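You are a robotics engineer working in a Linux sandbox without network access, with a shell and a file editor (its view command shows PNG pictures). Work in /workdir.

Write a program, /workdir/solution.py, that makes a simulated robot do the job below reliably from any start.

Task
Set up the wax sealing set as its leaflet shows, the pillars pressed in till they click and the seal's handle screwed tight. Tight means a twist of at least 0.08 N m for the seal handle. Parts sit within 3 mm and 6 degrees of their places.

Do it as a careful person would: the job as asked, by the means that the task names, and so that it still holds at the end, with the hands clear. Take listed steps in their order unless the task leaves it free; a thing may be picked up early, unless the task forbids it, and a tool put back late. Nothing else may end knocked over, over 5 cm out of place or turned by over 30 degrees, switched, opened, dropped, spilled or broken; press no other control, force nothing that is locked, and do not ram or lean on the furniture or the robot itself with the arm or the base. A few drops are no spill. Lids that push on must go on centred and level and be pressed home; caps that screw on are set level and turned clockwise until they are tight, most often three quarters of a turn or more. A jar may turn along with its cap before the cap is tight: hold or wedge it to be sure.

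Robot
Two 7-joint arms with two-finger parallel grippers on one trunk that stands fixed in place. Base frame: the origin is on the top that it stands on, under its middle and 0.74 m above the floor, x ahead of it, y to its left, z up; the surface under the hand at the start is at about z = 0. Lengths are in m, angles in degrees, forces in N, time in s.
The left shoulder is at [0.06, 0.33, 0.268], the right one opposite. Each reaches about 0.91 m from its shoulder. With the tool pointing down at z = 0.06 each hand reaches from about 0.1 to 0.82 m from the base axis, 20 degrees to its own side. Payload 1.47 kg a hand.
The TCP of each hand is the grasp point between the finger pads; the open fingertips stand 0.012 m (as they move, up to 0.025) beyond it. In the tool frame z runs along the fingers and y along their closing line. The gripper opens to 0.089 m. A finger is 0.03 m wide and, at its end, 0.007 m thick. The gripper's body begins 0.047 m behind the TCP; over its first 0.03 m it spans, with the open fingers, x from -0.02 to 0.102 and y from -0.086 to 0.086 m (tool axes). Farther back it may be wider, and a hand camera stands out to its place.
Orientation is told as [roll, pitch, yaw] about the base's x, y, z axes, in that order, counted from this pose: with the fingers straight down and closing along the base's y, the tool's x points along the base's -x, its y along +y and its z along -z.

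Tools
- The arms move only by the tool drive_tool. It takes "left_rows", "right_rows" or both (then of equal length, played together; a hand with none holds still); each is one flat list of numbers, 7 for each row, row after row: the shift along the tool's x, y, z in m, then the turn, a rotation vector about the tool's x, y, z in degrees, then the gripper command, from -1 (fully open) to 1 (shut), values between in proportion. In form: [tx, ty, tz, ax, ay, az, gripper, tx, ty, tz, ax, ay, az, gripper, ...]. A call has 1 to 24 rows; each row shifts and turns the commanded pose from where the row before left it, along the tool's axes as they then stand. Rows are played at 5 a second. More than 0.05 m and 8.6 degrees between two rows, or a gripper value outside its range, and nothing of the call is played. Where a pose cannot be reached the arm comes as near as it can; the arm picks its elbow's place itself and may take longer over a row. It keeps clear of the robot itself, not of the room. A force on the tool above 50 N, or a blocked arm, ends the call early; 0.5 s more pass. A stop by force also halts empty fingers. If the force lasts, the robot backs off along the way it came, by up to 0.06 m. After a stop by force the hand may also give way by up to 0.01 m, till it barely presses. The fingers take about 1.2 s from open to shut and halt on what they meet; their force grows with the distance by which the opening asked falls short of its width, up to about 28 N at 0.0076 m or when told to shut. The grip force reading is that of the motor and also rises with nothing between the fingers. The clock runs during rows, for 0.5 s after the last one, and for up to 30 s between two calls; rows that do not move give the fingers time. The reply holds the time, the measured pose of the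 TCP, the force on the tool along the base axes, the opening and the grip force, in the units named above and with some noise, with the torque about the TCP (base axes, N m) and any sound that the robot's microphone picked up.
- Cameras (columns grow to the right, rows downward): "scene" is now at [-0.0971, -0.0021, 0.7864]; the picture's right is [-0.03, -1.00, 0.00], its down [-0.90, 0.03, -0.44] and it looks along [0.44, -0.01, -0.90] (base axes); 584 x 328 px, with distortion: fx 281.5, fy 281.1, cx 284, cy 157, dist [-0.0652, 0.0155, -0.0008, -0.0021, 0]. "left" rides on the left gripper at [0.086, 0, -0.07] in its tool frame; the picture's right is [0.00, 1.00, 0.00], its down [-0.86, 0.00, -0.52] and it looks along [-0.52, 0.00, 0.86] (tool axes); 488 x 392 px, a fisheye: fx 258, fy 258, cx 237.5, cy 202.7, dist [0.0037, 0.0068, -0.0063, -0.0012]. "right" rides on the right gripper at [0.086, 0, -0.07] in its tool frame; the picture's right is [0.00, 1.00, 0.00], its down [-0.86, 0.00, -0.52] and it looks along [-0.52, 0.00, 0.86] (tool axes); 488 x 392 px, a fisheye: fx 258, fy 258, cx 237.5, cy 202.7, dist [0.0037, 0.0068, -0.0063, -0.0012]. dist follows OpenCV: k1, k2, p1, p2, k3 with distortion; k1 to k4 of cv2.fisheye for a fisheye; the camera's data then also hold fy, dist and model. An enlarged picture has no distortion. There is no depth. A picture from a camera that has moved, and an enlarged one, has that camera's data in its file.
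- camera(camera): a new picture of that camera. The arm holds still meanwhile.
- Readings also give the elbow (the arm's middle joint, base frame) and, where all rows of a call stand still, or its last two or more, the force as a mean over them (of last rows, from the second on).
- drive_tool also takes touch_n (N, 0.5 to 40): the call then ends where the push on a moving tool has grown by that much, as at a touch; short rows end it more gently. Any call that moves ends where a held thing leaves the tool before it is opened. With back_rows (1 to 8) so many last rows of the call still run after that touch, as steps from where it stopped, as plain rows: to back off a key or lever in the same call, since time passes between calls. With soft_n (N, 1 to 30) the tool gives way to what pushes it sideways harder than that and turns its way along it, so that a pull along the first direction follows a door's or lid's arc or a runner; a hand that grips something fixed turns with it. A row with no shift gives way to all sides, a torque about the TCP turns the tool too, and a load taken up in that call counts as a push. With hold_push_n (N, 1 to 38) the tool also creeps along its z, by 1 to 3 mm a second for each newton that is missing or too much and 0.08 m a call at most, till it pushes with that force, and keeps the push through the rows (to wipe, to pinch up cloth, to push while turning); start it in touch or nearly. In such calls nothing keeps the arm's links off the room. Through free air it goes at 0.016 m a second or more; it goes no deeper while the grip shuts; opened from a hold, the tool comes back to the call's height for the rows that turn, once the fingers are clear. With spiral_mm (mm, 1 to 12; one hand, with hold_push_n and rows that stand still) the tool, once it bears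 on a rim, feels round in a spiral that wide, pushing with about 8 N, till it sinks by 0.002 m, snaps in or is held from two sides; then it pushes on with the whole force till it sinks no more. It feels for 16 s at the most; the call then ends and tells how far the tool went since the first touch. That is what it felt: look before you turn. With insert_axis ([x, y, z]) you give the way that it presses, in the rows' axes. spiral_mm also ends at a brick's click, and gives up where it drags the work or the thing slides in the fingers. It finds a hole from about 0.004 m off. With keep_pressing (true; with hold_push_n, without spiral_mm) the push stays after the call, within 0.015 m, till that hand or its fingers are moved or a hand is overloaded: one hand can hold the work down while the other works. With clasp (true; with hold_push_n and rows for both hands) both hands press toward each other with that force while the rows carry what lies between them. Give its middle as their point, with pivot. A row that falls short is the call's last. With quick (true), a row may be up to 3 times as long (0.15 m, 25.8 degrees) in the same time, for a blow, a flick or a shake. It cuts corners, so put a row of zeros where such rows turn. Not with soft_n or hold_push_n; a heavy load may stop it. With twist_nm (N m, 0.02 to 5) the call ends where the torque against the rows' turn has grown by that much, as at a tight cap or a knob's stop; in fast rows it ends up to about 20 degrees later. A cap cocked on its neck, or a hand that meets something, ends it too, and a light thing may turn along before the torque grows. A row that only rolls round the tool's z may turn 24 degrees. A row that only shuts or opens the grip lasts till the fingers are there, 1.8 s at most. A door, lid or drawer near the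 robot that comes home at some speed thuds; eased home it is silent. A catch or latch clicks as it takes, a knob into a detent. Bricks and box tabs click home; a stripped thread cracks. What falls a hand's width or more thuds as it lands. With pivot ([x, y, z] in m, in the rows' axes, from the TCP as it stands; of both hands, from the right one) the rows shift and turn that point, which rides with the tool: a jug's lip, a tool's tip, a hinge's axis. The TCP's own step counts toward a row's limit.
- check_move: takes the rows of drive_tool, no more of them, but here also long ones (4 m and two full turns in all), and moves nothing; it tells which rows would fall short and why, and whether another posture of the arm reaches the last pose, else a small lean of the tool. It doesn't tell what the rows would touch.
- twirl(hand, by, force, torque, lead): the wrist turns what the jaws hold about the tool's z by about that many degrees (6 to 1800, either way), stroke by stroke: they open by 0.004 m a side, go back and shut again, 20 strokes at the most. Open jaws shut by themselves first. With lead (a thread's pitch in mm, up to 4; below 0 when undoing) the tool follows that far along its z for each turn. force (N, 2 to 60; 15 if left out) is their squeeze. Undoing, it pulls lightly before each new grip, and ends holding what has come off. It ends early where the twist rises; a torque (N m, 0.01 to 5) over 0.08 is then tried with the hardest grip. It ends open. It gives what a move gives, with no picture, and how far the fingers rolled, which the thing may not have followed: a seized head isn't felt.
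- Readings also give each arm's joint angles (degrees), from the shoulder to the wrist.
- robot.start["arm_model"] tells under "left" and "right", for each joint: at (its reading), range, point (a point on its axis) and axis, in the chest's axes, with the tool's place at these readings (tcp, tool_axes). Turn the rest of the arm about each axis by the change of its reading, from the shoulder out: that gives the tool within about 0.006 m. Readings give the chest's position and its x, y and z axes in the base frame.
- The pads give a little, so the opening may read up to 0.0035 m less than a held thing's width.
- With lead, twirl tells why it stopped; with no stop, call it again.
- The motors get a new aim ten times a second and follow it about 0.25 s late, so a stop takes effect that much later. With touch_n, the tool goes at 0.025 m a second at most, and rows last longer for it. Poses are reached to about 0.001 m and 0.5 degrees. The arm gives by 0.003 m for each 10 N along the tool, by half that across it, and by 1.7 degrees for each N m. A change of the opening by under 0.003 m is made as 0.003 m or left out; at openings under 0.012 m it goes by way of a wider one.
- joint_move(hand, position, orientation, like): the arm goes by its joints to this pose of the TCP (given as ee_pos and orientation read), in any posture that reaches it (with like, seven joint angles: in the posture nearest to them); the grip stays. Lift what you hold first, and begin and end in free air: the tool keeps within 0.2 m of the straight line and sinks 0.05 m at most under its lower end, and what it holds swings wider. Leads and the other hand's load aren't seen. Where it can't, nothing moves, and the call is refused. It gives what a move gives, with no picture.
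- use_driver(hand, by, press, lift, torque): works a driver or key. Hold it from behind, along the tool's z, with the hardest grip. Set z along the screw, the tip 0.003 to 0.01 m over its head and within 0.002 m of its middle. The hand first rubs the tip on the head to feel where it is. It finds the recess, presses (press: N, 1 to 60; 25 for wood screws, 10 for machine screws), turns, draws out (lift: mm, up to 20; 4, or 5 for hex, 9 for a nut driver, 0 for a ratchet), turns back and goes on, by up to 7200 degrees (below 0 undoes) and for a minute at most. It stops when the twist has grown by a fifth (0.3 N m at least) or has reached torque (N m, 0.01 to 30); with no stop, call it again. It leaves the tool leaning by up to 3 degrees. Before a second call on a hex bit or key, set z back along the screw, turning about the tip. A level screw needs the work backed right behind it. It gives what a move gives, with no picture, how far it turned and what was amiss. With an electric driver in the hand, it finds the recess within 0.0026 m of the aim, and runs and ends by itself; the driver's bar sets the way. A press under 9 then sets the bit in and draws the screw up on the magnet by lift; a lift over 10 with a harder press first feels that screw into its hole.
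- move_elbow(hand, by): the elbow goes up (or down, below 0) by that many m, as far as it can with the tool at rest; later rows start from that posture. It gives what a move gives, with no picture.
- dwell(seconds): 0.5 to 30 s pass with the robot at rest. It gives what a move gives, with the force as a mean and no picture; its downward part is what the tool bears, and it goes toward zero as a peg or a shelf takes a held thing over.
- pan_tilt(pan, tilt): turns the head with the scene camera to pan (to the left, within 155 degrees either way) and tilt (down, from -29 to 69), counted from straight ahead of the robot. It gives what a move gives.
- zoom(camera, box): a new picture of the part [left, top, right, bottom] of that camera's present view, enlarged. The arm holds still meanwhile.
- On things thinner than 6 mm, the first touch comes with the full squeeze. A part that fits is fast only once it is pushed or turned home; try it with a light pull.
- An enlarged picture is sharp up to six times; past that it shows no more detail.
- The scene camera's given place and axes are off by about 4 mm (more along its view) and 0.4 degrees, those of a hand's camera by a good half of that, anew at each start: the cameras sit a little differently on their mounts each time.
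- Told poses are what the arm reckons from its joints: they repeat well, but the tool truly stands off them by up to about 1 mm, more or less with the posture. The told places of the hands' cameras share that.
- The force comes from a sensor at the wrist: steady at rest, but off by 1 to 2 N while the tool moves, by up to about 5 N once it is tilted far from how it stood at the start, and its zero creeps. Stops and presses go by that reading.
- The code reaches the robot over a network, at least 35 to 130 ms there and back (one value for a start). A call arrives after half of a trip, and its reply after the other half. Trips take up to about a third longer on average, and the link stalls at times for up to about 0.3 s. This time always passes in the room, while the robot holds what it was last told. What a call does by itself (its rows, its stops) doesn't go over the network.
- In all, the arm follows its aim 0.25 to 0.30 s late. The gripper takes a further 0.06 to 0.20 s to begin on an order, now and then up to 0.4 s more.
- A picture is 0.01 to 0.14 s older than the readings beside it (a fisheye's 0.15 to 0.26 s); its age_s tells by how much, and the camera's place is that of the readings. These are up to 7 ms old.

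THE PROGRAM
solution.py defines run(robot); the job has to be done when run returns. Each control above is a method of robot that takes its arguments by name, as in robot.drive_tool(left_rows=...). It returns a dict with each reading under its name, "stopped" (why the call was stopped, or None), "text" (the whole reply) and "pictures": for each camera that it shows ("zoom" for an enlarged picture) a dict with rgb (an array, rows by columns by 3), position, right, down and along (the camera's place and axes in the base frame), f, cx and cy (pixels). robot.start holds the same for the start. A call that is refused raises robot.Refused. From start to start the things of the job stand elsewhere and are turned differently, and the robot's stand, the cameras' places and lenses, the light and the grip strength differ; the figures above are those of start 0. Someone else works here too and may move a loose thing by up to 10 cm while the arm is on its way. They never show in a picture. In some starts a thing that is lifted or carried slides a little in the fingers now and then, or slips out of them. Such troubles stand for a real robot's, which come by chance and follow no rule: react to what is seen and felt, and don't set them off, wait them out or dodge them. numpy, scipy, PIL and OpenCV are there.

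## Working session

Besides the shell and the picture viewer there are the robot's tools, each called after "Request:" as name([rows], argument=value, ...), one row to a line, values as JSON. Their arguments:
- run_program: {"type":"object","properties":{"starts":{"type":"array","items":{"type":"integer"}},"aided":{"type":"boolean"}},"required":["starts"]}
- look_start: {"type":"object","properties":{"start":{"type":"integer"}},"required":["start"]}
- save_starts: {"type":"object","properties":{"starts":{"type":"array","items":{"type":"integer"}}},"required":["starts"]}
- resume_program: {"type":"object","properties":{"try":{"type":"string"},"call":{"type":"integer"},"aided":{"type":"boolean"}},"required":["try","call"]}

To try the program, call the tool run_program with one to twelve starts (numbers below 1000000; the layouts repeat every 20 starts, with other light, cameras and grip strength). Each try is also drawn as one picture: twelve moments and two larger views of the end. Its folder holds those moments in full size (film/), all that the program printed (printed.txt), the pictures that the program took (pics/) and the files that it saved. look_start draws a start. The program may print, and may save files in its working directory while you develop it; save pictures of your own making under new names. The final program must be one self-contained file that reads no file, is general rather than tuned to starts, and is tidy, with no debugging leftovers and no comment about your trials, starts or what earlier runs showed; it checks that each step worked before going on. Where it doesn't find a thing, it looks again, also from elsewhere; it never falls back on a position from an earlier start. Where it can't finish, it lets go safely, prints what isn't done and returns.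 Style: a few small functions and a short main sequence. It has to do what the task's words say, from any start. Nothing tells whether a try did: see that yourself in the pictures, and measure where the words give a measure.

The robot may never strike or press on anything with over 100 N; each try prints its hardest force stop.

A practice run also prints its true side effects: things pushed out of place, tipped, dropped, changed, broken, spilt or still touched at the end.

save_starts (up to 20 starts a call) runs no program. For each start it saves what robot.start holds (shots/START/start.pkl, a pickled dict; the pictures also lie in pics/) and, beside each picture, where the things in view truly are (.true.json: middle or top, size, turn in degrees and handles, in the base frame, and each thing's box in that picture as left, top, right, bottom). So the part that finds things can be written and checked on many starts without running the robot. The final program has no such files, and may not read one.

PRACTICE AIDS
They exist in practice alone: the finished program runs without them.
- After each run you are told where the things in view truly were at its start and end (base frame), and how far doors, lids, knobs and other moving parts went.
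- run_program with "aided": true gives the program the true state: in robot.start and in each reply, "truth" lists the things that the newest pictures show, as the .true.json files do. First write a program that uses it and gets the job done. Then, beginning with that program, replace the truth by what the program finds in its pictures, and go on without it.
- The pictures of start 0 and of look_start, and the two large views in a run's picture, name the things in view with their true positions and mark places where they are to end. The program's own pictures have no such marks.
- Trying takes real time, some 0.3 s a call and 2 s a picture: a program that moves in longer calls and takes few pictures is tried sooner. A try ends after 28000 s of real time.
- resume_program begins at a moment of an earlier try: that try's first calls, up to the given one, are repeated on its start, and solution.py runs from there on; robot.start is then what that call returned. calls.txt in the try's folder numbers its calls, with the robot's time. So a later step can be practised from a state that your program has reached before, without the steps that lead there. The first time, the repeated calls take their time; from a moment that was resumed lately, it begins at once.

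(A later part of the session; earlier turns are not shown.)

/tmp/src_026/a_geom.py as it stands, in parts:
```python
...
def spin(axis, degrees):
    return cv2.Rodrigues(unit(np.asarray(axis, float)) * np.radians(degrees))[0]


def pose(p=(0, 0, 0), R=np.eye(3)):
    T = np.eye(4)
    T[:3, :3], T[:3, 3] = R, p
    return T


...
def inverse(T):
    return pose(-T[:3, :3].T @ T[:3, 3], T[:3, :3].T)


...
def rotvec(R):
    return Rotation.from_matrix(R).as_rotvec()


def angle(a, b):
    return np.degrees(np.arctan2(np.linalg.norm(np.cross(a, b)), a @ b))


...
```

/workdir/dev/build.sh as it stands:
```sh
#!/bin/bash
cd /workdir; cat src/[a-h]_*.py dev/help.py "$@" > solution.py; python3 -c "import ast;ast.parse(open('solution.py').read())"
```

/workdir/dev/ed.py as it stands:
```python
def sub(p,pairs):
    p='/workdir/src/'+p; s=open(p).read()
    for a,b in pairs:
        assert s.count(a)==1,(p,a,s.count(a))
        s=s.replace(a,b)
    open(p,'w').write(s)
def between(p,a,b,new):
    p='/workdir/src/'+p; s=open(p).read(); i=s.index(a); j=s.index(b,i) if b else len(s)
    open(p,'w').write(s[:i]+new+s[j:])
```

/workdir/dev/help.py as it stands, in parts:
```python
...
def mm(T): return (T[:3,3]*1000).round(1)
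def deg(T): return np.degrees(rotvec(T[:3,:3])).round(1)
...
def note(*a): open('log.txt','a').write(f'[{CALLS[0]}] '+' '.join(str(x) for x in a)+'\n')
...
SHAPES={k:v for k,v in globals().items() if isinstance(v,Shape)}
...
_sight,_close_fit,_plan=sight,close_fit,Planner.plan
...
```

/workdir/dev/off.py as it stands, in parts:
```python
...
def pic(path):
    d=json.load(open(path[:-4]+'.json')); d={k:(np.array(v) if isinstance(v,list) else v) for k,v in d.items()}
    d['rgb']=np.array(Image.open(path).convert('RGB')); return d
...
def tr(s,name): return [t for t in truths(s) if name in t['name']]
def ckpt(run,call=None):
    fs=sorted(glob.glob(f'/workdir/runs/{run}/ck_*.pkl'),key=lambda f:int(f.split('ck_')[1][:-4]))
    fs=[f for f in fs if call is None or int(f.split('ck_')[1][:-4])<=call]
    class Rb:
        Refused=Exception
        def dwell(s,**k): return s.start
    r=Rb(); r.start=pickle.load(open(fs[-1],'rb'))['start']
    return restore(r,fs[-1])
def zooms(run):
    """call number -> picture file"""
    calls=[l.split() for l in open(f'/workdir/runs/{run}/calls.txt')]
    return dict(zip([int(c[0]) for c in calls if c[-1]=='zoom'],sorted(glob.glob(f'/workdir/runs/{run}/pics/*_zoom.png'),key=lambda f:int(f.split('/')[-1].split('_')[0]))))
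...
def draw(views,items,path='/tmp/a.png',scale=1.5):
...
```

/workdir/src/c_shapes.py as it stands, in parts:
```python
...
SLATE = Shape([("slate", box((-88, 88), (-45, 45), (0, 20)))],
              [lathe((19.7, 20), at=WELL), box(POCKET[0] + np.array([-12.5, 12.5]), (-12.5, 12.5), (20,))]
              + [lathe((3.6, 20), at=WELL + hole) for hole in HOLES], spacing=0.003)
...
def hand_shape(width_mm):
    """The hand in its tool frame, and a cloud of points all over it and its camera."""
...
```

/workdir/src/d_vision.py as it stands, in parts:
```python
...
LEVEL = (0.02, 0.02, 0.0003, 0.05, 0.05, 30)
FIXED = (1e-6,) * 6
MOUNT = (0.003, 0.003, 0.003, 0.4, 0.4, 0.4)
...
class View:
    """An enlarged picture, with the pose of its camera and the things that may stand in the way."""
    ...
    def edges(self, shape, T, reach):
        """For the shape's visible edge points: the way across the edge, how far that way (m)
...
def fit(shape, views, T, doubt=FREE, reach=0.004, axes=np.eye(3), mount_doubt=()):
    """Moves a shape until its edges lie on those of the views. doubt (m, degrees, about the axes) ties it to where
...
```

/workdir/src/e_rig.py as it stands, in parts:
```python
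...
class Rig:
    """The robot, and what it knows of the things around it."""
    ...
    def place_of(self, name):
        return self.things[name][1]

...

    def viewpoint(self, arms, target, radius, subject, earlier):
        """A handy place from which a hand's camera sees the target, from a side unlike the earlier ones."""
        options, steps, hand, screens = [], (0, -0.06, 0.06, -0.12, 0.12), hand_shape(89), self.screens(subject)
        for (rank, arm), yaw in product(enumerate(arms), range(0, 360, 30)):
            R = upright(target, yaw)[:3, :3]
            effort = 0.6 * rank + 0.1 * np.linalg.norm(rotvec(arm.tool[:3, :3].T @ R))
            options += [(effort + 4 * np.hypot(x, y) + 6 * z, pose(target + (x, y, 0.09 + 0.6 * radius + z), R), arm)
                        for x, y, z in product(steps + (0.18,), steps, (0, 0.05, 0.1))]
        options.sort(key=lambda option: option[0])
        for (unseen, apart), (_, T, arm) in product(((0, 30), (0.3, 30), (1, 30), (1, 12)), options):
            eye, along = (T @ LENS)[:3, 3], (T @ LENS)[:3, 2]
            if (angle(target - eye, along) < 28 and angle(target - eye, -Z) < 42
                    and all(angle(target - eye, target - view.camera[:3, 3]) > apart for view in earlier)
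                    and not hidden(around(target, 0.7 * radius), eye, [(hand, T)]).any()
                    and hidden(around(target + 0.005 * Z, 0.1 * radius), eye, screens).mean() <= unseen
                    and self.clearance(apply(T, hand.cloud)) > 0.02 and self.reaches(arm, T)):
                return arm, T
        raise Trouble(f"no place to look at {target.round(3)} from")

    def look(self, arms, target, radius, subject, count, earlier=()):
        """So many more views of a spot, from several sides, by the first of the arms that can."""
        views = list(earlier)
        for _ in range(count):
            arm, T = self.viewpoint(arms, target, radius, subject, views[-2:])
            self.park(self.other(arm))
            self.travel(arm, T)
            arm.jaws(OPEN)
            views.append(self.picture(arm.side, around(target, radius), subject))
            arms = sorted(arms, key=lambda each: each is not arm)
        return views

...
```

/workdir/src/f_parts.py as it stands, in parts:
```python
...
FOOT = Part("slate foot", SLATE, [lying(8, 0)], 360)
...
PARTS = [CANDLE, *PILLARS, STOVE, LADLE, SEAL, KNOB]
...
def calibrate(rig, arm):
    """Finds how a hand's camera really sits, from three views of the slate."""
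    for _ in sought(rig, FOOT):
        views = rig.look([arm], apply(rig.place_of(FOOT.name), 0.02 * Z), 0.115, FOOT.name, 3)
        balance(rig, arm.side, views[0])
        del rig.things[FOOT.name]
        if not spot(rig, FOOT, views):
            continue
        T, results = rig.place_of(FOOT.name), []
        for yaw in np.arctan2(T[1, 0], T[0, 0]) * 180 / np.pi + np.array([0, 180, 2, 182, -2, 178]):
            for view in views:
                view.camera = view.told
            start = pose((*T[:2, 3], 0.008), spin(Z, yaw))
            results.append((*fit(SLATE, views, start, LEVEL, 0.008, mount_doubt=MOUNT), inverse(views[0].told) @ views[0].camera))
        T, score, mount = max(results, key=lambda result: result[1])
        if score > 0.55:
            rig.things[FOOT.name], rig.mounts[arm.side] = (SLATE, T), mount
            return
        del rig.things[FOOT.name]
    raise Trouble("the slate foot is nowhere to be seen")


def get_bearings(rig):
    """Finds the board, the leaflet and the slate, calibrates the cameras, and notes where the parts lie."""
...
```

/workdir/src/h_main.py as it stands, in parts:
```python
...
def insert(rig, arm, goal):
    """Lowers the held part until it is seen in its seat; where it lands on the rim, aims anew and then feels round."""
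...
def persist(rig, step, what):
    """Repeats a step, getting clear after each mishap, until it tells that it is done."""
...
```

```bash
cd /workdir && cat >> dev/off.py <<'EOF'
def shp(n): return SHAPES[n] if isinstance(n,str) else hand_shape(n)
def load(path):
    """rig, dump and views of a fit_/sight_/plan_ dump"""
    import os
    D=pickle.load(open(path,'rb')); run=path.split('/')[-2]
    g=ckpt(run); g.things={k:(shp(s),T) for k,(s,T) in D['things'].items()}; g.mounts,g.tints,g.head,g.last=D['mounts'],D['tints'],D['head'],D['last']
    for a,l in zip(g.arms,D['loads']):
        a.load=l and (next(p for p in PARTS if p.name==l[0]),l[1]); a.span=l[2] if l else 0
    g.shunned=[(g.arms[s=='right'],T) for s,T in D['shunned']]
    vs=[View(p,m,t,[(shp(s),T) for s,T in sc]) for p,m,t,sc in D.get('raw',[])]
    part=next((p for p in PARTS+[FOOT] if p.name==D.get('part')),None)
    return g,D,vs,part
S.DUMP=False
EOF
cat > dev/u1.py <<'EOF'
import sys; sys.path.insert(0,'/workdir/dev')
from off import *
g,D,vs,part=load(sys.argv[1])
T,sc=D['result']; print(mm(T),sc,mm(D['prior']))
T2,s2=fit(part.shape,vs,D['prior']); print(mm(T2),angle(T2[:3,2],Z),s2)
draw(vs,[(part.shape,T),(part.shape,T2)])
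EOF
python3 dev/u1.py /workdir/runs/033_start17/fit_552.pkl
```

```text
[323.  -36.8  71.1] 0.7293481271823736 [324.1 -39.4  73.6]
[322.9 -36.8  71.1] 9.471619347460702 0.728265130920047
```

View /tmp/a.png

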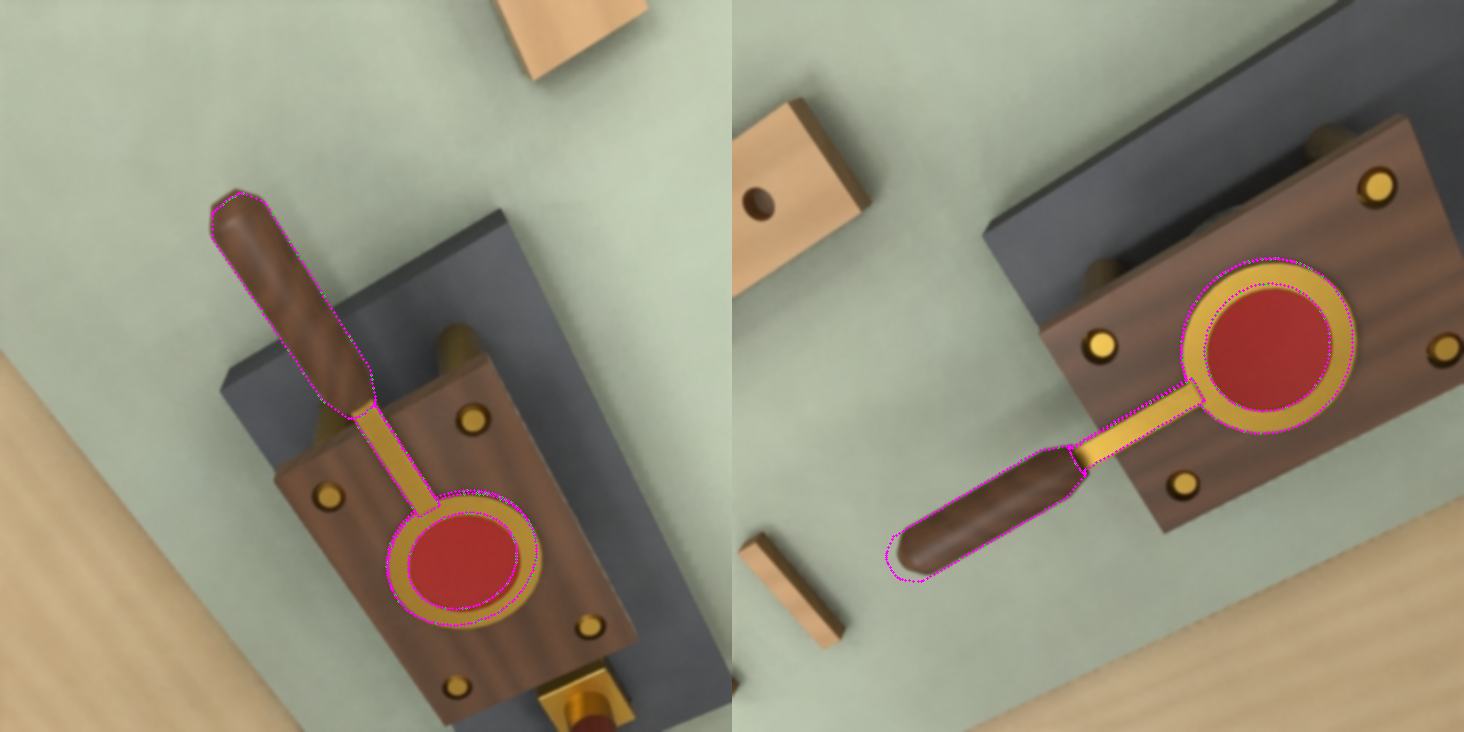

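```bash
cd /workdir && cat > dev/u2.py <<'EOF'
import sys; sys.path.insert(0,'/workdir/dev')
from off import *
np.set_printoptions(suppress=True,linewidth=200)
for run in sys.argv[1:]:
  for f in sorted(glob.glob(f'/workdir/runs/{run}/fit_*.pkl'),key=lambda f:int(f.split('fit_')[1][:-4])):
    g,D,vs,part=load(f)
    if part is FOOT: continue
    P=g.place_of(FOOT.name); H=P@part.seat; T,sc=D['result']
    if np.linalg.norm((inverse(H)@T)[:3,3])>0.02: continue
    ss=[]
    for v in vs:
        keep=v.screens; v.screens=[s for s in keep if s[0] is not SLATE]+[(part.shape,D['prior'])]
        before=v.camera; s=fit(SLATE,[v],P,FIXED,0.004,mount_doubt=MOUNT)[1]
        ss.append((round(s,2),round(v.edges(SLATE,P,0.001)[4].sum(),2),mm(inverse(H)@v.camera@inverse(before)@H).tolist())); v.screens=keep
    T2,s2=S._close_fit(g,part,vs,D['prior'])
    print(f[-12:],part.name,'old',mm(inverse(H)@T),round(angle(T[:3,2],Z),1),round(sc,2),'new',mm(inverse(H)@T2),round(angle(T2[:3,2],Z),1),round(s2,2),*[f'{a} {b} {c}' for a,b,c in ss])
EOF
python3 dev/u2.py 033_start17 > /tmp/o1 & python3 dev/u2.py 033_start14 > /tmp/o2; wait; cat /tmp/o1 /tmp/o2 | sed 's/  */ /g'
```

```text
7/fit_81.pkl tea light old [1.9 0.6 1. ] 0.0 0.95 new [ 0.6 0.1 -0.6] 0.0 0.75 0.14 0.32 [-1.2, 0.1, -0.9] 0.2 0.32 [-1.1, -1.2, 0.1]
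/fit_115.pkl pillar 1 old [ 1.3 0.6 -0.2] 0.0 0.66 new [-0.3 -0. -0. ] 0.0 0.71 0.29 0.45 [-1.5, -0.7, -1.1] 0.33 0.51 [-2.3, -0.6, -0.4]
/fit_199.pkl pillar 2 old [0.5 0.4 0.3] 0.0 0.72 new [ 0.2 -0.2 0.5] 0.0 0.74 0.78 0.83 [-0.3, -0.5, 0.3] 0.32 0.37 [-0.2, -0.5, 0.0]
/fit_258.pkl pillar 3 old [ 1.5 -0. 0.7] 0.0 0.61 new [-0.6 0.2 1.3] 0.0 0.64 0.21 0.42 [-2.2, 0.3, 1.1] 0.53 0.73 [-2.2, 0.2, 0.2]
/fit_352.pkl pillar 4 old [ 1.7 -0.2 1. ] 0.0 0.65 new [-0.1 -0.8 -0.2] 0.0 0.73 0.92 0.98 [-2.1, 0.3, -0.2] 0.25 0.5 [-1.4, -0.8, 0.8]
/fit_369.pkl tea light old [2.2 0.2 1. ] 0.0 0.92 new [ 2.2 -0.7 1.2] 0.0 0.6 0.06 0.07 [-0.0, -1.0, 0.0] 0.07 0.11 [-2.2, 0.3, -0.6]
/fit_407.pkl stove plate old [ 1.7 -0.1 -0.3] 0.0 0.75 new [ 0.3 -0.4 -0.2] 0.0 0.75 0.7 0.79 [-1.5, -0.2, -0.1] 0.86 0.95 [-1.6, -0.4, -0.2]
/fit_442.pkl spoon old [-0.2 -0.4 -0.2] 0.0 0.86 new [ 1.4 -0.4 -0.3] 0.0 0.88 0.57 0.64 [1.5, -0.0, -0.1] 0.67 0.73 [1.8, -0.1, 0.1]
/fit_488.pkl die old [-0.2 -0.3 0.4] 0.0 0.78 new [-0.2 0.3 13.7] 180.0 0.87 0.34 0.39 [-0.1, 0.5, -0.4] 0.3 0.34 [0.0, 0.6, 0.1]
/fit_548.pkl handle old [ 0.4 -1. -3.1] 0.0 0.69 new [ 0.3 -0.2 -3.7] 0.0 0.75 0.72 0.85 [-0.0, 1.1, 0.1] 0.47 0.55 [0.1, 0.5, -0.6]
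/fit_552.pkl spoon old [ 2.4 0.6 -2.7] 9.1 0.73 new [ 1.4 -0.5 -0.7] 0.0 0.88 0.79 0.91 [-0.0, 1.0, 0.2] 0.53 0.64 [0.3, 0.5, 0.0]
/fit_563.pkl stove plate old [-3.1 0.7 -0.5] 0.0 0.73 new [-0.5 0.1 -0. ] 0.0 0.7 0.45 0.53 [2.2, -0.6, -0.1] 0.94 1.0 [2.6, -0.6, 0.5]
/fit_574.pkl spoon old [-0.2 -1.7 1.2] 0.0 0.79 new [1.2 0.3 0.2] 2.6 0.84 0.58 0.62 [1.8, 1.3, -1.9] 0.65 0.73 [1.1, 1.4, -1.4]
4/fit_80.pkl tea light old [2.6 2.9 1.2] 0.0 0.96 new [ 0.3 -0.1 0.4] 0.0 0.96 0.4 0.45 [-2.3, -2.6, 0.4] 0.31 0.36 [-2.6, -3.1, -0.5]
/fit_124.pkl pillar 1 old [ 0.3 -0.3 0.2] 0.0 0.71 new [0.3 0. 0.3] 0.0 0.71 0.35 0.38 [-0.2, 0.2, 0.0] 0.44 0.49 [-0.1, 0.3, -0.3]
/fit_174.pkl pillar 2 old [ 0.1 -0.1 0.4] 0.0 0.77 new [0.3 0.2 0.3] 0.0 0.76 0.77 0.81 [0.1, 0.7, 0.9] 0.33 0.37 [0.2, 0.3, -0.1]
/fit_234.pkl pillar 3 old [0.3 0.2 0.6] 0.0 0.7 new [0.4 0.3 0.3] 0.0 0.7 0.38 0.42 [-0.0, 0.0, -0.2] 0.57 0.64 [0.3, 0.1, 0.0]
/fit_293.pkl pillar 4 old [0. 0. 0.6] 0.0 0.71 new [-0.1 -0.1 0.2] 0.0 0.78 0.93 0.98 [-0.3, 0.1, 0.4] 0.53 0.59 [0.5, -0.0, 0.1]
/fit_315.pkl tea light old [ 0.1 -0.3 0.7] 0.0 0.95 new [-0. -0.3 0.7] 0.0 0.96 0.12 0.13 [-0.1, 0.2, 0.4] 0.15 0.16 [-0.0, -0.1, -0.1]
/fit_355.pkl stove plate old [-1.9 -2.5 6.9] 180.0 0.62 new [-0. 0.6 0.2] 0.0 0.72 0.88 1.0 [0.7, 3.1, 1.1] 0.92 1.0 [1.8, 3.0, 1.3]
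/fit_367.pkl stove plate old [2.1 3.3 7.9] 180.0 0.76 new [ 0.2 0.5 -0. ] 0.0 0.79 0.88 0.94 [-2.3, -2.9, 0.1] 0.73 0.8 [-2.1, -2.9, -0.4]
/fit_380.pkl stove plate old [ 0.2 -0.1 0.4] 0.0 0.73 new [ 0. 0.3 -0.3] 0.0 0.71 0.9 0.96 [-0.2, 0.6, -0.4] 0.88 1.0 [-0.5, 0.4, -0.1]
/fit_426.pkl spoon old [-0.9 1. -0.4] 0.0 0.72 new [-0.6 -1.2 5.6] 0.0 0.53 0.57 0.64 [0.9, -2.2, 0.7] 0.41 0.74 [-0.3, 0.4, 0.1]
/fit_467.pkl die old [ 0.2 -0.5 0.7] 0.0 0.8 new [-0.1 -0.5 -0.3] 0.0 0.85 0.3 0.39 [-0.4, 0.3, -0.3] 0.5 0.54 [0.1, -0.1, -0.2]
/fit_556.pkl handle old [-1.4 -2.1 -4. ] 0.0 0.68 new [ 0.2 0.6 -3.3] 0.0 0.74 0.73 0.89 [1.2, 2.4, 0.5] 0.76 0.95 [1.5, 2.8, -0.1]
/fit_565.pkl spoon old [-0.9 -0.3 -0.1] 0.0 0.87 new [-0.6 -0.9 -1. ] 0.0 0.77 0.7 0.75 [0.4, -1.0, 0.0] 0.9 1.0 [0.4, -0.6, -0.3]
```

```bash
cd /workdir && cp -r src /tmp/src_033 && python3 - <<'EOF'
import sys; sys.path.insert(0,'dev')
from ed import *
sub('e_rig.py',[
('''    def viewpoint(self, arms, target, radius, subject, earlier):
        """A handy place from which a hand's camera sees the target, from a side unlike the earlier ones."""''',
'''    def viewpoint(self, arms, target, radius, subject, earlier, twist):
        """A handy place from which a hand's camera sees the target, from a side unlike the earlier ones
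        and with the hand turned from them by at least the twist."""'''),
('''                    and all(angle(target - eye, target - view.camera[:3, 3]) > apart for view in earlier)
''','''                    and all(angle(target - eye, target - view.told[:3, 3]) > apart and angle(T[:3, 1], view.told[:3, 0]) >= twist
                            for view in earlier)
'''),
('def look(self, arms, target, radius, subject, count, earlier=()):','def look(self, arms, target, radius, subject, count, earlier=(), twist=0):'),
('subject, views[-2:])','subject, views[-2:], twist)')])
sub('f_parts.py',[
('0.115, FOOT.name, 3)','0.115, FOOT.name, 3, twist=80)'),
('''        if score > 0.55:
            rig.things[FOOT.name], rig.mounts''','''        note('calib', arm.side, mm(T), round(np.degrees(np.arctan2(T[1, 0], T[0, 0])), 2), round(score, 2), mm(mount), deg(mount))
        if score > 0.55:
            rig.things[FOOT.name], rig.mounts'''),
])
EOF
cat > dev/m3.py <<'EOF'
def run(robot):
    rig=Rig(robot)
    persist(rig, lambda: get_bearings(rig), "finding the set")
    note('time',rig.last['time_s'])
    print([l for l in open('log.txt') if 'calib' in l or 'TROUBLE' in l or 'time' in l])
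EOF
dev/build.sh dev/m3.py; cat shots/14/pics/*scene*.true.json | python3 -c "
import json,sys
d=json.load(sys.stdin)
for t in d['things']:
    if 'slate' in t['name']: print(t)"
```

```text
{'name': 'slate foot', 'centre': [0.274, -0.124, 0.018], 'size': [0.176, 0.09, 0.02], 'yaw': -90.0, 'tilt': 0, 'foot_top_z': [0.008, 0.028], 'box': [268, 147, 324, 181]}
```

Request:
run_program(starts=[14,17,3,5])

```text
start 14: the program ran to its end; ended at 70 s after 35 calls; force stops 0; side effects: none; picture: runs/034_start14/film.png
truly, at the start (base frame, m): slate foot middle [0.274, -0.124, 0.018], turned -90.0 degrees; tea light middle [0.254, 0.016, 0.016], turned -90.0 degrees; stove plate middle [0.254, 0.11, 0.02], turned -90.0 degrees; melting spoon middle [0.377, -0.151, 0.015], turned 73.0 degrees; seal die middle [0.193, -0.165, 0.02], turned 55.0 degrees; brass pillar middle [0.354, 0.146, 0.046], turned -90.0 degrees; brass pillar middle [0.354, 0.101, 0.046], turned -90.0 degrees; brass pillar middle [0.354, 0.056, 0.046], turned -90.0 degrees; brass pillar middle [0.354, 0.011, 0.046], turned -90.0 degrees; seal handle middle [0.339, -0.377, 0.019], turned 40.0 degrees; sealing leaflet middle [0.534, -0.174, 0.133], turned -92.0 degrees; sealing project board middle [0.294, -0.124, 0.012], turned -90.0 degrees; painting cloth middle [0.311, 0.357, 0.02], its own corners [[0.293, 0.354, 0.001], [0.252, 0.276, 0.007], [0.356, 0.327, 0.001], [0.405, 0.463, 0.018]], 29% lying open
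truly, at the end (base frame, m): slate foot middle [0.274, -0.124, 0.018], turned -90.0 degrees; tea light middle [0.254, 0.016, 0.016], turned -90.0 degrees; stove plate middle [0.254, 0.11, 0.02], turned -90.0 degrees; melting spoon middle [0.377, -0.151, 0.015], turned 73.0 degrees; seal die middle [0.193, -0.165, 0.02], turned 55.0 degrees; brass pillar middle [0.354, 0.146, 0.046], turned -90.0 degrees; brass pillar middle [0.354, 0.101, 0.046], turned -90.0 degrees; brass pillar middle [0.354, 0.056, 0.046], turned -90.0 degrees; brass pillar middle [0.354, 0.011, 0.046], turned -90.0 degrees; seal handle middle [0.339, -0.377, 0.019], turned 40.0 degrees; sealing leaflet middle [0.534, -0.174, 0.133], turned -92.0 degrees; painting cloth middle [0.311, 0.357, 0.02], its own corners [[0.293, 0.354, 0.001], [0.252, 0.276, 0.007], [0.356, 0.327, 0.001], [0.405, 0.463, 0.018]], 29% lying open; address label middle [0.287, 0.582, 0.075], turned -90.0 degrees; label feeder middle [0.325, 0.582, 0.038], turned -90.0 degrees
['[20] calib left [ 274.7 -123.7    8. ] -89.71 0.82 [-0.7  1.5 -1.7] [-0.   0.3 -0.2]\n', '[30] calib right [ 271.8 -121.1    8. ] -89.81 0.6 [ 0.5  0.2 -3.2] [ 0.2 -0.2 -0.1]\n', '[35] time 69.6\n']

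start 17: the program ran to its end; ended at 84 s after 45 calls; force stops 0; side effects: none; picture: runs/034_start17/film.png
truly, at the start (base frame, m): slate foot middle [0.324, -0.074, 0.018], turned -90.0 degrees; tea light middle [0.24, -0.142, 0.016], turned 31.0 degrees; stove plate middle [0.304, 0.16, 0.02], turned -90.0 degrees; melting spoon middle [0.436, -0.036, 0.015], turned -99.0 degrees; seal die middle [0.312, -0.372, 0.02], turned -37.0 degrees; brass pillar middle [0.404, 0.196, 0.046], turned -90.0 degrees; brass pillar middle [0.404, 0.151, 0.046], turned -90.0 degrees; brass pillar middle [0.404, 0.106, 0.046], turned -90.0 degrees; brass pillar middle [0.404, 0.061, 0.046], turned -90.0 degrees; seal handle middle [0.299, -0.195, 0.02], turned 64.0 degrees; sealing leaflet middle [0.592, 0.046, 0.133], turned -92.0 degrees; sealing project board middle [0.344, -0.074, 0.012], turned -90.0 degrees; painting cloth middle [0.361, 0.407, 0.02], its own corners [[0.343, 0.404, 0.001], [0.302, 0.326, 0.007], [0.406, 0.377, 0.001], [0.455, 0.513, 0.018]], 29% lying open
truly, at the end (base frame, m): slate foot middle [0.324, -0.074, 0.018], turned -90.0 degrees; tea light middle [0.24, -0.142, 0.016], turned 31.0 degrees; stove plate middle [0.304, 0.16, 0.02], turned -90.0 degrees; melting spoon middle [0.436, -0.036, 0.015], turned -99.0 degrees; seal die middle [0.312, -0.372, 0.02], turned -37.0 degrees; brass pillar middle [0.404, 0.196, 0.046], turned -90.0 degrees; brass pillar middle [0.404, 0.151, 0.046], turned -90.0 degrees; brass pillar middle [0.404, 0.106, 0.046], turned -90.0 degrees; brass pillar middle [0.404, 0.061, 0.046], turned -90.0 degrees; seal handle middle [0.299, -0.195, 0.02], turned 64.0 degrees; painting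 cloth middle [0.361, 0.407, 0.02], its own corners [[0.343, 0.404, 0.001], [0.302, 0.326, 0.007], [0.406, 0.377, 0.001], [0.455, 0.513, 0.018]], 29% lying open; address label middle [0.337, 0.632, 0.075], turned -90.0 degrees; label feeder middle [0.375, 0.632, 0.038], turned -90.0 degrees
['[24] calib left [324.  -74.9   8. ] -90.03 0.81 [-0.2 -1.1  2. ] [0.3 0.1 0.2]\n', '[39] calib right [324.  -73.1   8. ] -90.3 0.81 [ 1.3  1.3 -1.5] [ 0.1 -0.4  0.3]\n', '[45] time 83.5\n']

start 3: the program ran to its end; ended at 111 s after 61 calls; force stops 0; side effects: none; picture: runs/034_start3/film.png
truly, at the start (base frame, m): slate foot middle [0.271, -0.022, 0.018], turned -92.0 degrees; tea light middle [0.274, 0.302, 0.012], turned -178.0 degrees; stove plate middle [0.204, 0.21, 0.02], turned -90.0 degrees; melting spoon middle [0.336, -0.219, 0.015], turned 72.0 degrees; seal die middle [0.133, -0.134, 0.02], turned -143.0 degrees; brass pillar middle [0.304, 0.246, 0.046], turned -90.0 degrees; brass pillar middle [0.304, 0.201, 0.046], turned -90.0 degrees; brass pillar middle [0.304, 0.156, 0.046], turned -90.0 degrees; brass pillar middle [0.304, 0.111, 0.046], turned -90.0 degrees; seal handle middle [0.202, -0.16, 0.019], turned 124.0 degrees; sealing leaflet middle [0.503, -0.109, 0.133], turned -87.0 degrees; painting cloth middle [0.261, 0.457, 0.02], its own corners [[0.243, 0.454, 0.001], [0.202, 0.376, 0.007], [0.306, 0.427, 0.001], [0.356, 0.563, 0.018]], 29% lying open; sealing project board middle [0.244, -0.024, 0.012], turned -90.0 degrees
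truly, at the end (base frame, m): slate foot middle [0.271, -0.022, 0.018], turned -92.0 degrees; tea light middle [0.274, 0.302, 0.012], turned -178.0 degrees; stove plate middle [0.204, 0.21, 0.02], turned -90.0 degrees; melting spoon middle [0.336, -0.219, 0.015], turned 72.0 degrees; seal die middle [0.133, -0.134, 0.02], turned -143.0 degrees; brass pillar middle [0.304, 0.246, 0.046], turned -90.0 degrees; brass pillar middle [0.304, 0.201, 0.046], turned -90.0 degrees; brass pillar middle [0.304, 0.156, 0.046], turned -90.0 degrees; brass pillar middle [0.304, 0.111, 0.046], turned -90.0 degrees; seal handle middle [0.202, -0.16, 0.019], turned 124.0 degrees; painting cloth middle [0.261, 0.457, 0.02], its own corners [[0.243, 0.454, 0.001], [0.202, 0.376, 0.007], [0.306, 0.427, 0.001], [0.356, 0.563, 0.018]], 29% lying open; sealing leaflet middle [0.503, -0.109, 0.133], turned -87.0 degrees
['[41] calib left [270.8 -22.6   8. ] -91.48 0.88 [0.5 1.6 2.9] [ 0.   0.2 -0.2]\n', '[55] calib right [270.2 -22.6   8. ] -91.47 0.81 [-0.3  0.1  2.2] [-0.1 -0.  -0.1]\n', '[61] time 109.8\n']

start 5: the program ran to its end; ended at 79 s after 40 calls; force stops 0; side effects: none; picture: runs/034_start5/film.png
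truly, at the start (base frame, m): slate foot middle [0.288, 0.094, 0.018], turned -9.0 degrees; tea light middle [0.234, 0.197, 0.016], turned -85.0 degrees; stove plate middle [0.254, 0.31, 0.02], turned -90.0 degrees; melting spoon middle [0.374, -0.134, 0.015], turned 170.0 degrees; seal die middle [0.204, -0.096, 0.02], turned -9.0 degrees; brass pillar middle [0.354, 0.346, 0.046], turned -90.0 degrees; brass pillar middle [0.354, 0.301, 0.046], turned -90.0 degrees; brass pillar middle [0.354, 0.256, 0.046], turned -90.0 degrees; brass pillar middle [0.354, 0.211, 0.046], turned -90.0 degrees; seal handle middle [0.18, -0.041, 0.019], turned -89.0 degrees; sealing leaflet middle [0.548, 0.063, 0.133], turned -90.0 degrees; painting cloth middle [0.311, 0.557, 0.02], its own corners [[0.293, 0.554, 0.001], [0.252, 0.476, 0.007], [0.356, 0.527, 0.001], [0.406, 0.663, 0.018]], 29% lying open; sealing project board middle [0.294, 0.076, 0.012], turned -90.0 degrees; address label middle [0.287, 0.782, 0.075], turned -90.0 degrees; label feeder middle [0.325, 0.782, 0.038], turned -90.0 degrees
truly, at the end (base frame, m): slate foot middle [0.288, 0.094, 0.018], turned -9.0 degrees; tea light middle [0.234, 0.197, 0.016], turned -85.0 degrees; stove plate middle [0.254, 0.31, 0.02], turned -90.0 degrees; melting spoon middle [0.374, -0.134, 0.015], turned 170.0 degrees; seal die middle [0.204, -0.096, 0.02], turned -9.0 degrees; brass pillar middle [0.354, 0.346, 0.046], turned -90.0 degrees; brass pillar middle [0.354, 0.301, 0.046], turned -90.0 degrees; brass pillar middle [0.354, 0.256, 0.046], turned -90.0 degrees; brass pillar middle [0.354, 0.211, 0.046], turned -90.0 degrees; seal handle middle [0.18, -0.041, 0.019], turned -89.0 degrees; painting cloth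 middle [0.311, 0.557, 0.02], its own corners [[0.293, 0.554, 0.001], [0.252, 0.476, 0.007], [0.356, 0.527, 0.001], [0.406, 0.663, 0.018]], 29% lying open
['[22] calib left [287.8  93.    8. ] -9.29 0.84 [-0.  -0.8 -2.9] [-0.2  0.1  0.1]\n', '[34] calib right [287.9  93.    8. ] -8.95 0.86 [-2.6 -1.4  3.7] [-0.   0.3 -0. ]\n', '[40] time 77.8\n']
```

```bash
cd /workdir && grep -n zoom runs/034_start14/calls.txt | tr '\n' ' '; cat > dev/u3.py <<'EOF'
import sys; sys.path.insert(0,'/workdir/dev')
from off import *
run='034_start14'; z=zooms(run); ks=sorted(z); print(ks)
for side,kk in (('left',ks[1:][2:5]),('right',[k for k in ks if k<=30][-3:])):
    kk=[k for k in ks if k<=(20 if side=='left' else 30)][-3:]
    vs=[View(pic(z[k]),np.eye(4),np.ones(3),[]) for k in kk]
    for v in vs: print(v.told[:3,3].round(3),v.told[:3,0].round(2),v.told[:3,2].round(2))
    for d in ((0,0),(3,0),(-3,0),(0,3),(0,-3),(-3,3)):
        for v in vs: v.camera=v.told
        T,sc=fit(SLATE,vs,pose((0.274+d[0]/1000,-0.124+d[1]/1000,0.008),spin(Z,-90)),LEVEL,0.008,mount_doubt=MOUNT); m=inverse(vs[0].told)@vs[0].camera
        print(d,mm(T),round(sc,2),mm(m),deg(m))
draw(vs,[(SLATE,T)],scale=1)
EOF
python3 dev/u3.py
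```

```text
7:7 15.3 s zoom 8:8 21.9 s zoom 9:9 22.2 s zoom 10:10 22.4 s zoom 11:11 22.6 s zoom 15:15 29.9 s zoom 17:17 34.2 s zoom 20:20 39.0 s zoom 25:25 51.9 s zoom 27:27 56.2 s zoom 30:30 64.7 s zoom 32:32 69.7 s zoom 33:33 69.8 s zoom 34:34 70.0 s zoom 35:35 70.2 s zoom [7, 8, 9, 10, 11, 15, 17, 20, 25, 27, 30, 32, 33, 34, 35]
[ 0.357 -0.121  0.256] [-0. -1. -0.] [-0.52  0.   -0.86]
[ 0.229 -0.195  0.255] [-0.87  0.5  -0.01] [ 0.26  0.45 -0.85]
[ 0.198 -0.017  0.256] [0.5  0.86 0.  ] [ 0.45 -0.26 -0.86]
(0, 0) [ 274.7 -123.7    8. ] 0.82 [-0.7  1.5 -1.7] [-0.   0.3 -0.2]
(3, 0) [ 274.7 -123.7    8. ] 0.82 [-0.7  1.5 -1.7] [-0.   0.3 -0.2]
(-3, 0) [ 274.7 -123.7    8. ] 0.82 [-0.7  1.5 -1.7] [-0.   0.3 -0.2]
(0, 3) [ 274.7 -123.7    8. ] 0.82 [-0.7  1.5 -1.7] [-0.   0.3 -0.2]
(0, -3) [ 274.7 -123.7    8. ] 0.82 [-0.7  1.5 -1.7] [-0.   0.3 -0.2]
(-3, 3) [ 274.7 -123.7    8. ] 0.82 [-0.7  1.5 -1.7] [-0.   0.3 -0.2]
[ 0.36  -0.124  0.258] [-0.01 -1.   -0.  ] [-0.51  0.01 -0.86]
[ 0.231 -0.197  0.257] [-0.87  0.5  -0.  ] [ 0.26  0.45 -0.85]
[ 0.232 -0.049  0.257] [0.87 0.5  0.  ] [ 0.26 -0.45 -0.86]
(0, 0) [ 271.8 -121.1    8. ] 0.6 [ 0.5  0.2 -3.2] [ 0.2 -0.2 -0.1]
(3, 0) [ 271.8 -121.1    8. ] 0.6 [ 0.5  0.2 -3.2] [ 0.2 -0.2 -0.1]
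(-3, 0) [ 271.8 -121.1    8. ] 0.6 [ 0.5  0.2 -3.2] [ 0.2 -0.2 -0.1]
(0, 3) [ 271.8 -121.1    8. ] 0.6 [ 0.5  0.2 -3.2] [ 0.2 -0.2 -0.1]
(0, -3) [ 271.8 -121.1    8. ] 0.6 [ 0.5  0.2 -3.2] [ 0.2 -0.2 -0.1]
(-3, 3) [ 271.8 -121.1    8. ] 0.6 [ 0.5  0.2 -3.2] [ 0.2 -0.2 -0.1]
```

View /tmp/a.png

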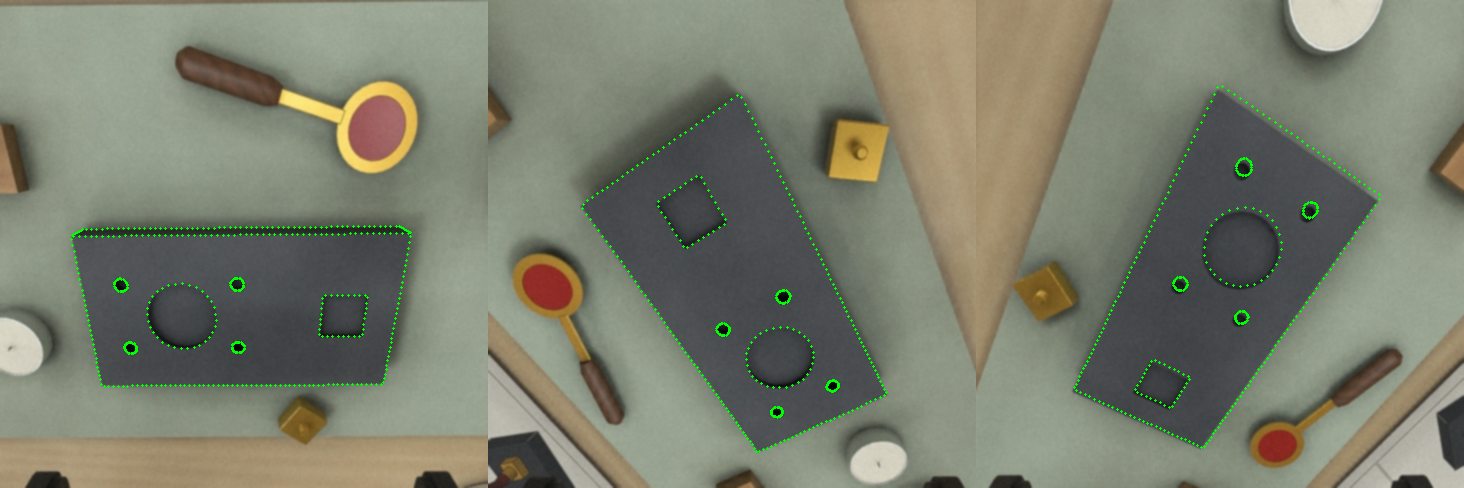

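```bash
cd /workdir && sed -n 20,31p runs/034_start14/calls.txt; grep -A3 "^2[1-9] " runs/034_start14/trace.txt | cut -c1-260; ls runs/034_start14/pics | tail -22 | tr '\n' ' '; cat > dev/u3.py <<'EOF'
import sys; sys.path.insert(0,'/workdir/dev')
from off import *
for run,s in (('034_start14',14),('034_start17',17),('034_start3',3),('034_start5',5)):
  z=zooms(run); ks=sorted(z); t=tr(s,'slate')[0]; P=pose((*t['centre'][:2],0.008),spin(Z,t['yaw']))
  ends=[int(l.split(']')[0][1:]) for l in open(f'/workdir/runs/{run}/log.txt') if 'calib' in l]
  for e in ends:
    for k in [k for k in ks if k<=e][-3:]:
        p=pic(z[k]); v=View(p,np.eye(4),np.ones(3),[])
        T,sc=fit(SLATE,[v],P,FIXED,0.008,mount_doubt=(0.01,0.01,0.01,1,1,1)); m=inverse(v.told)@v.camera
        print(run,k,round(sc,2),mm(m),np.degrees(rotvec(m[:3,:3])).round(2),'at slate',mm(inverse(P)@v.camera@inverse(v.told)@P),p.get('age_s'))
EOF
python3 dev/u3.py
```

```text
20 39.0 s zoom
21 45.5 s drive_tool
22 47.4 s drive_tool
23 50.7 s drive_tool
24 51.8 s drive_tool
25 51.9 s zoom
26 56.1 s drive_tool
27 56.2 s zoom
28 61.8 s drive_tool
29 64.6 s drive_tool
30 64.7 s zoom
31 69.6 s drive_tool
21 drive_tool left n=24 [0.3915, 0.299, 0.3607] [0.1, 0.3, 141.3] q=[-0.9, -27.9, 4.5, 121.4, 2.4, 86.3, -35.9] w=0.0888 F=[0.0, -0.1, 0.0]  []
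      left joints allow a turn about the tool's z of: [220.0, -290.0]
22 drive_tool left n=7 [0.4204, 0.3801, 0.3997] [0.0, 0.1, 179.8] q=[-11.2, -20.4, 2.5, 109.1, 0.9, 91.3, -9.1] w=0.0888 F=[-0.1, 0.0, -0.2]  []
      left joints allow a turn about the tool's z of: [180.0, -250.0]
23 drive_tool right n=13 [0.276, -0.1234, 0.1872] [-0.1, -0.2, -179.9] q=[-2.0, -42.5, 41.3, 151.4, 29.3, 66.3, 18.1] w=0.0888 F=[0.3, 0.1, 0.2]  []
      right joints allow a turn about the tool's z of: [180.0, -280.0]
24 drive_tool right n=3 [0.2743, -0.1232, 0.1874] [-0.1, 0.1, 179.7] q=[-1.7, -43.1, 41.3, 151.7, 29.6, 66.3, 18.5] w=0.0888 F=[0.2, 0.2, 0.0]  []
      right joints allow a turn about the tool's z of: [180.0, -280.0]
26 drive_tool right n=17 [0.2741, -0.123, 0.187] [0.0, -0.1, 60.0] q=[-24.7, -63.3, 55.9, 149.0, 48.3, 82.6, 120.7] w=0.0888 F=[0.1, 0.2, 0.1]  []
      right joints allow a turn about the tool's z of: [60.0, -360.0]
28 drive_tool right n=24 [0.2741, -0.1236, 0.1869] [0.1, 0.0, -129.6] q=[8.6, -38.2, 32.6, 152.4, 21.9, 62.9, -25.4] w=0.0888 F=[0.1, 0.1, 0.0]  []
      right joints allow a turn about the tool's z of: [230.0, -230.0]
29 drive_tool right n=11 [0.2745, -0.1234, 0.1872] [0.0, 0.0, -60.1] q=[23.6, -34.0, 18.9, 152.9, 12.1, 60.2, -86.5] w=0.0888 F=[0.0, 0.3, 0.1]  []
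      right joints allow a turn about the tool's z of: [300.0, -160.0]
31 drive_tool right n=17 [0.4203, -0.3802, 0.4002] [-0.2, 0.0, -179.9] q=[-20.0, -20.7, 9.1, 108.9, 3.4, 91.6, -11.4] w=0.0888 F=[0.0, 0.1, 0.0]  []
      right joints allow a turn about the tool's z of: [250.0, -170.0]
014_zoom.json 014_zoom.png 019_zoom.json 019_zoom.png 022_zoom.json 022_zoom.png 025_zoom.json 025_zoom.png 032_zoom.json 032_zoom.png 035_zoom.json 035_zoom.png 039_zoom.json 039_zoom.png 042_zoom.json 042_zoom.png 043_zoom.json 043_zoom.png 044_zoom.json 044_zoom.png 045_zoom.json 045_zoom.png 034_start14 15 0.91 [ 0.2  1.5 -1.5] [-0.17  0.15 -0.01] at slate [ 0.8 -1.2  2.3] 0.227
034_start14 17 0.63 [-0.1  0.8 -2.1] [-0.03  0.23  0.04] at slate [-0.3 -1.   2.2] 0.216
034_start14 20 0.91 [-0.7  1.4 -1.8] [0.01 0.19 0.  ] at slate [-0.   0.4  2.1] 0.24
034_start14 25 0.88 [ 2.2 -1.5 -4.4] [0.24 0.01 0.11] at slate [2.4 4.6 2.7] 0.216
034_start14 27 0.73 [-1.7 -3.  -3.8] [-0.19 -0.47 -0.03] at slate [5.1 1.5 2. ] 0.212
034_start14 30 0.8 [ 0.1 -0.2 -2.8] [-0.31  0.26  0.19] at slate [-1.   1.1  2.7] 0.209
034_start17 18 0.88 [ 0.1 -1.5  2.2] [ 0.18 -0.11 -0.03] at slate [-0.4  0.9 -3. ] 0.208
034_start17 22 0.73 [ 0.4 -1.6  2. ] [-0.04  0.11  0.12] at slate [-0.4 -0.9 -2.5] 0.226
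034_start17 24 0.89 [ 0.1 -1.4  1.8] [0.31 0.22 0.21] at slate [-1.8 -0.7 -2.9] 0.198
034_start17 32 0.91 [ 2.1  1.2 -1.6] [ 0.08 -0.28  0.01] at slate [0.8 0.2 1.9] 0.254
034_start17 36 0.8 [ 0.4  1.2 -0.8] [-0.01 -0.17  0.06] at slate [0.8 0.  1.3] 0.242
034_start17 39 0.79 [ 0.3 -0.  -2.2] [ 0.01 -0.27  0.1 ] at slate [1.4 0.4 1.8] 0.236
034_start3 37 0.91 [1.1 1.  2.6] [-0.08 -0.14  0.24] at slate [ 0.8 -2.5 -1.6] 0.175
034_start3 39 0.81 [0.9 1.6 3.2] [-0.13  0.02  0.26] at slate [-3.8  0.6 -1.7] 0.166
034_start3 41 0.94 [2.5 0.9 2.7] [-0.04 -0.11  0.26] at slate [-0.6  3.2 -1.7] 0.185
034_start3 49 0.85 [0.  0.4 2. ] [ 0.09 -0.32  0.3 ] at slate [-1.1 -1.  -1.6] 0.245
034_start3 51 0.68 [ 1.1 -0.6  2.2] [-0.26 -0.21  0.35] at slate [ 1.2  1.3 -1.9] 0.227
034_start3 55 0.81 [-0.3  0.6  2.5] [-0.11 -0.18  0.44] at slate [-2.4  1.1 -1.6] 0.24
034_start5 14 0.77 [-1.   0.4 -3.5] [ 0.04  0.15 -0.25] at slate [1.6 0.8 3.1] 0.258
034_start5 18 0.89 [-0.8 -0.5 -2.8] [ 0.03  0.47 -0.11] at slate [-0.3  2.3  2.1] 0.232
034_start5 22 0.9 [ 0.1 -0.2 -2.5] [-0.26  0.17 -0.16] at slate [-0.7 -0.1  2.4] 0.231
034_start5 29 0.82 [-3.  -1.3  3.7] [ 0.03  0.14 -0.05] at slate [-1.   2.3 -3.9] 0.156
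034_start5 32 0.84 [-1.7 -2.   3.4] [0.03 0.21 0.  ] at slate [-0.7 -0.4 -3.9] 0.176
034_start5 34 0.91 [-1.7 -1.2  3.9] [-0.07  0.28  0.01] at slate [ 1.2  0.4 -3.6] 0.178
```

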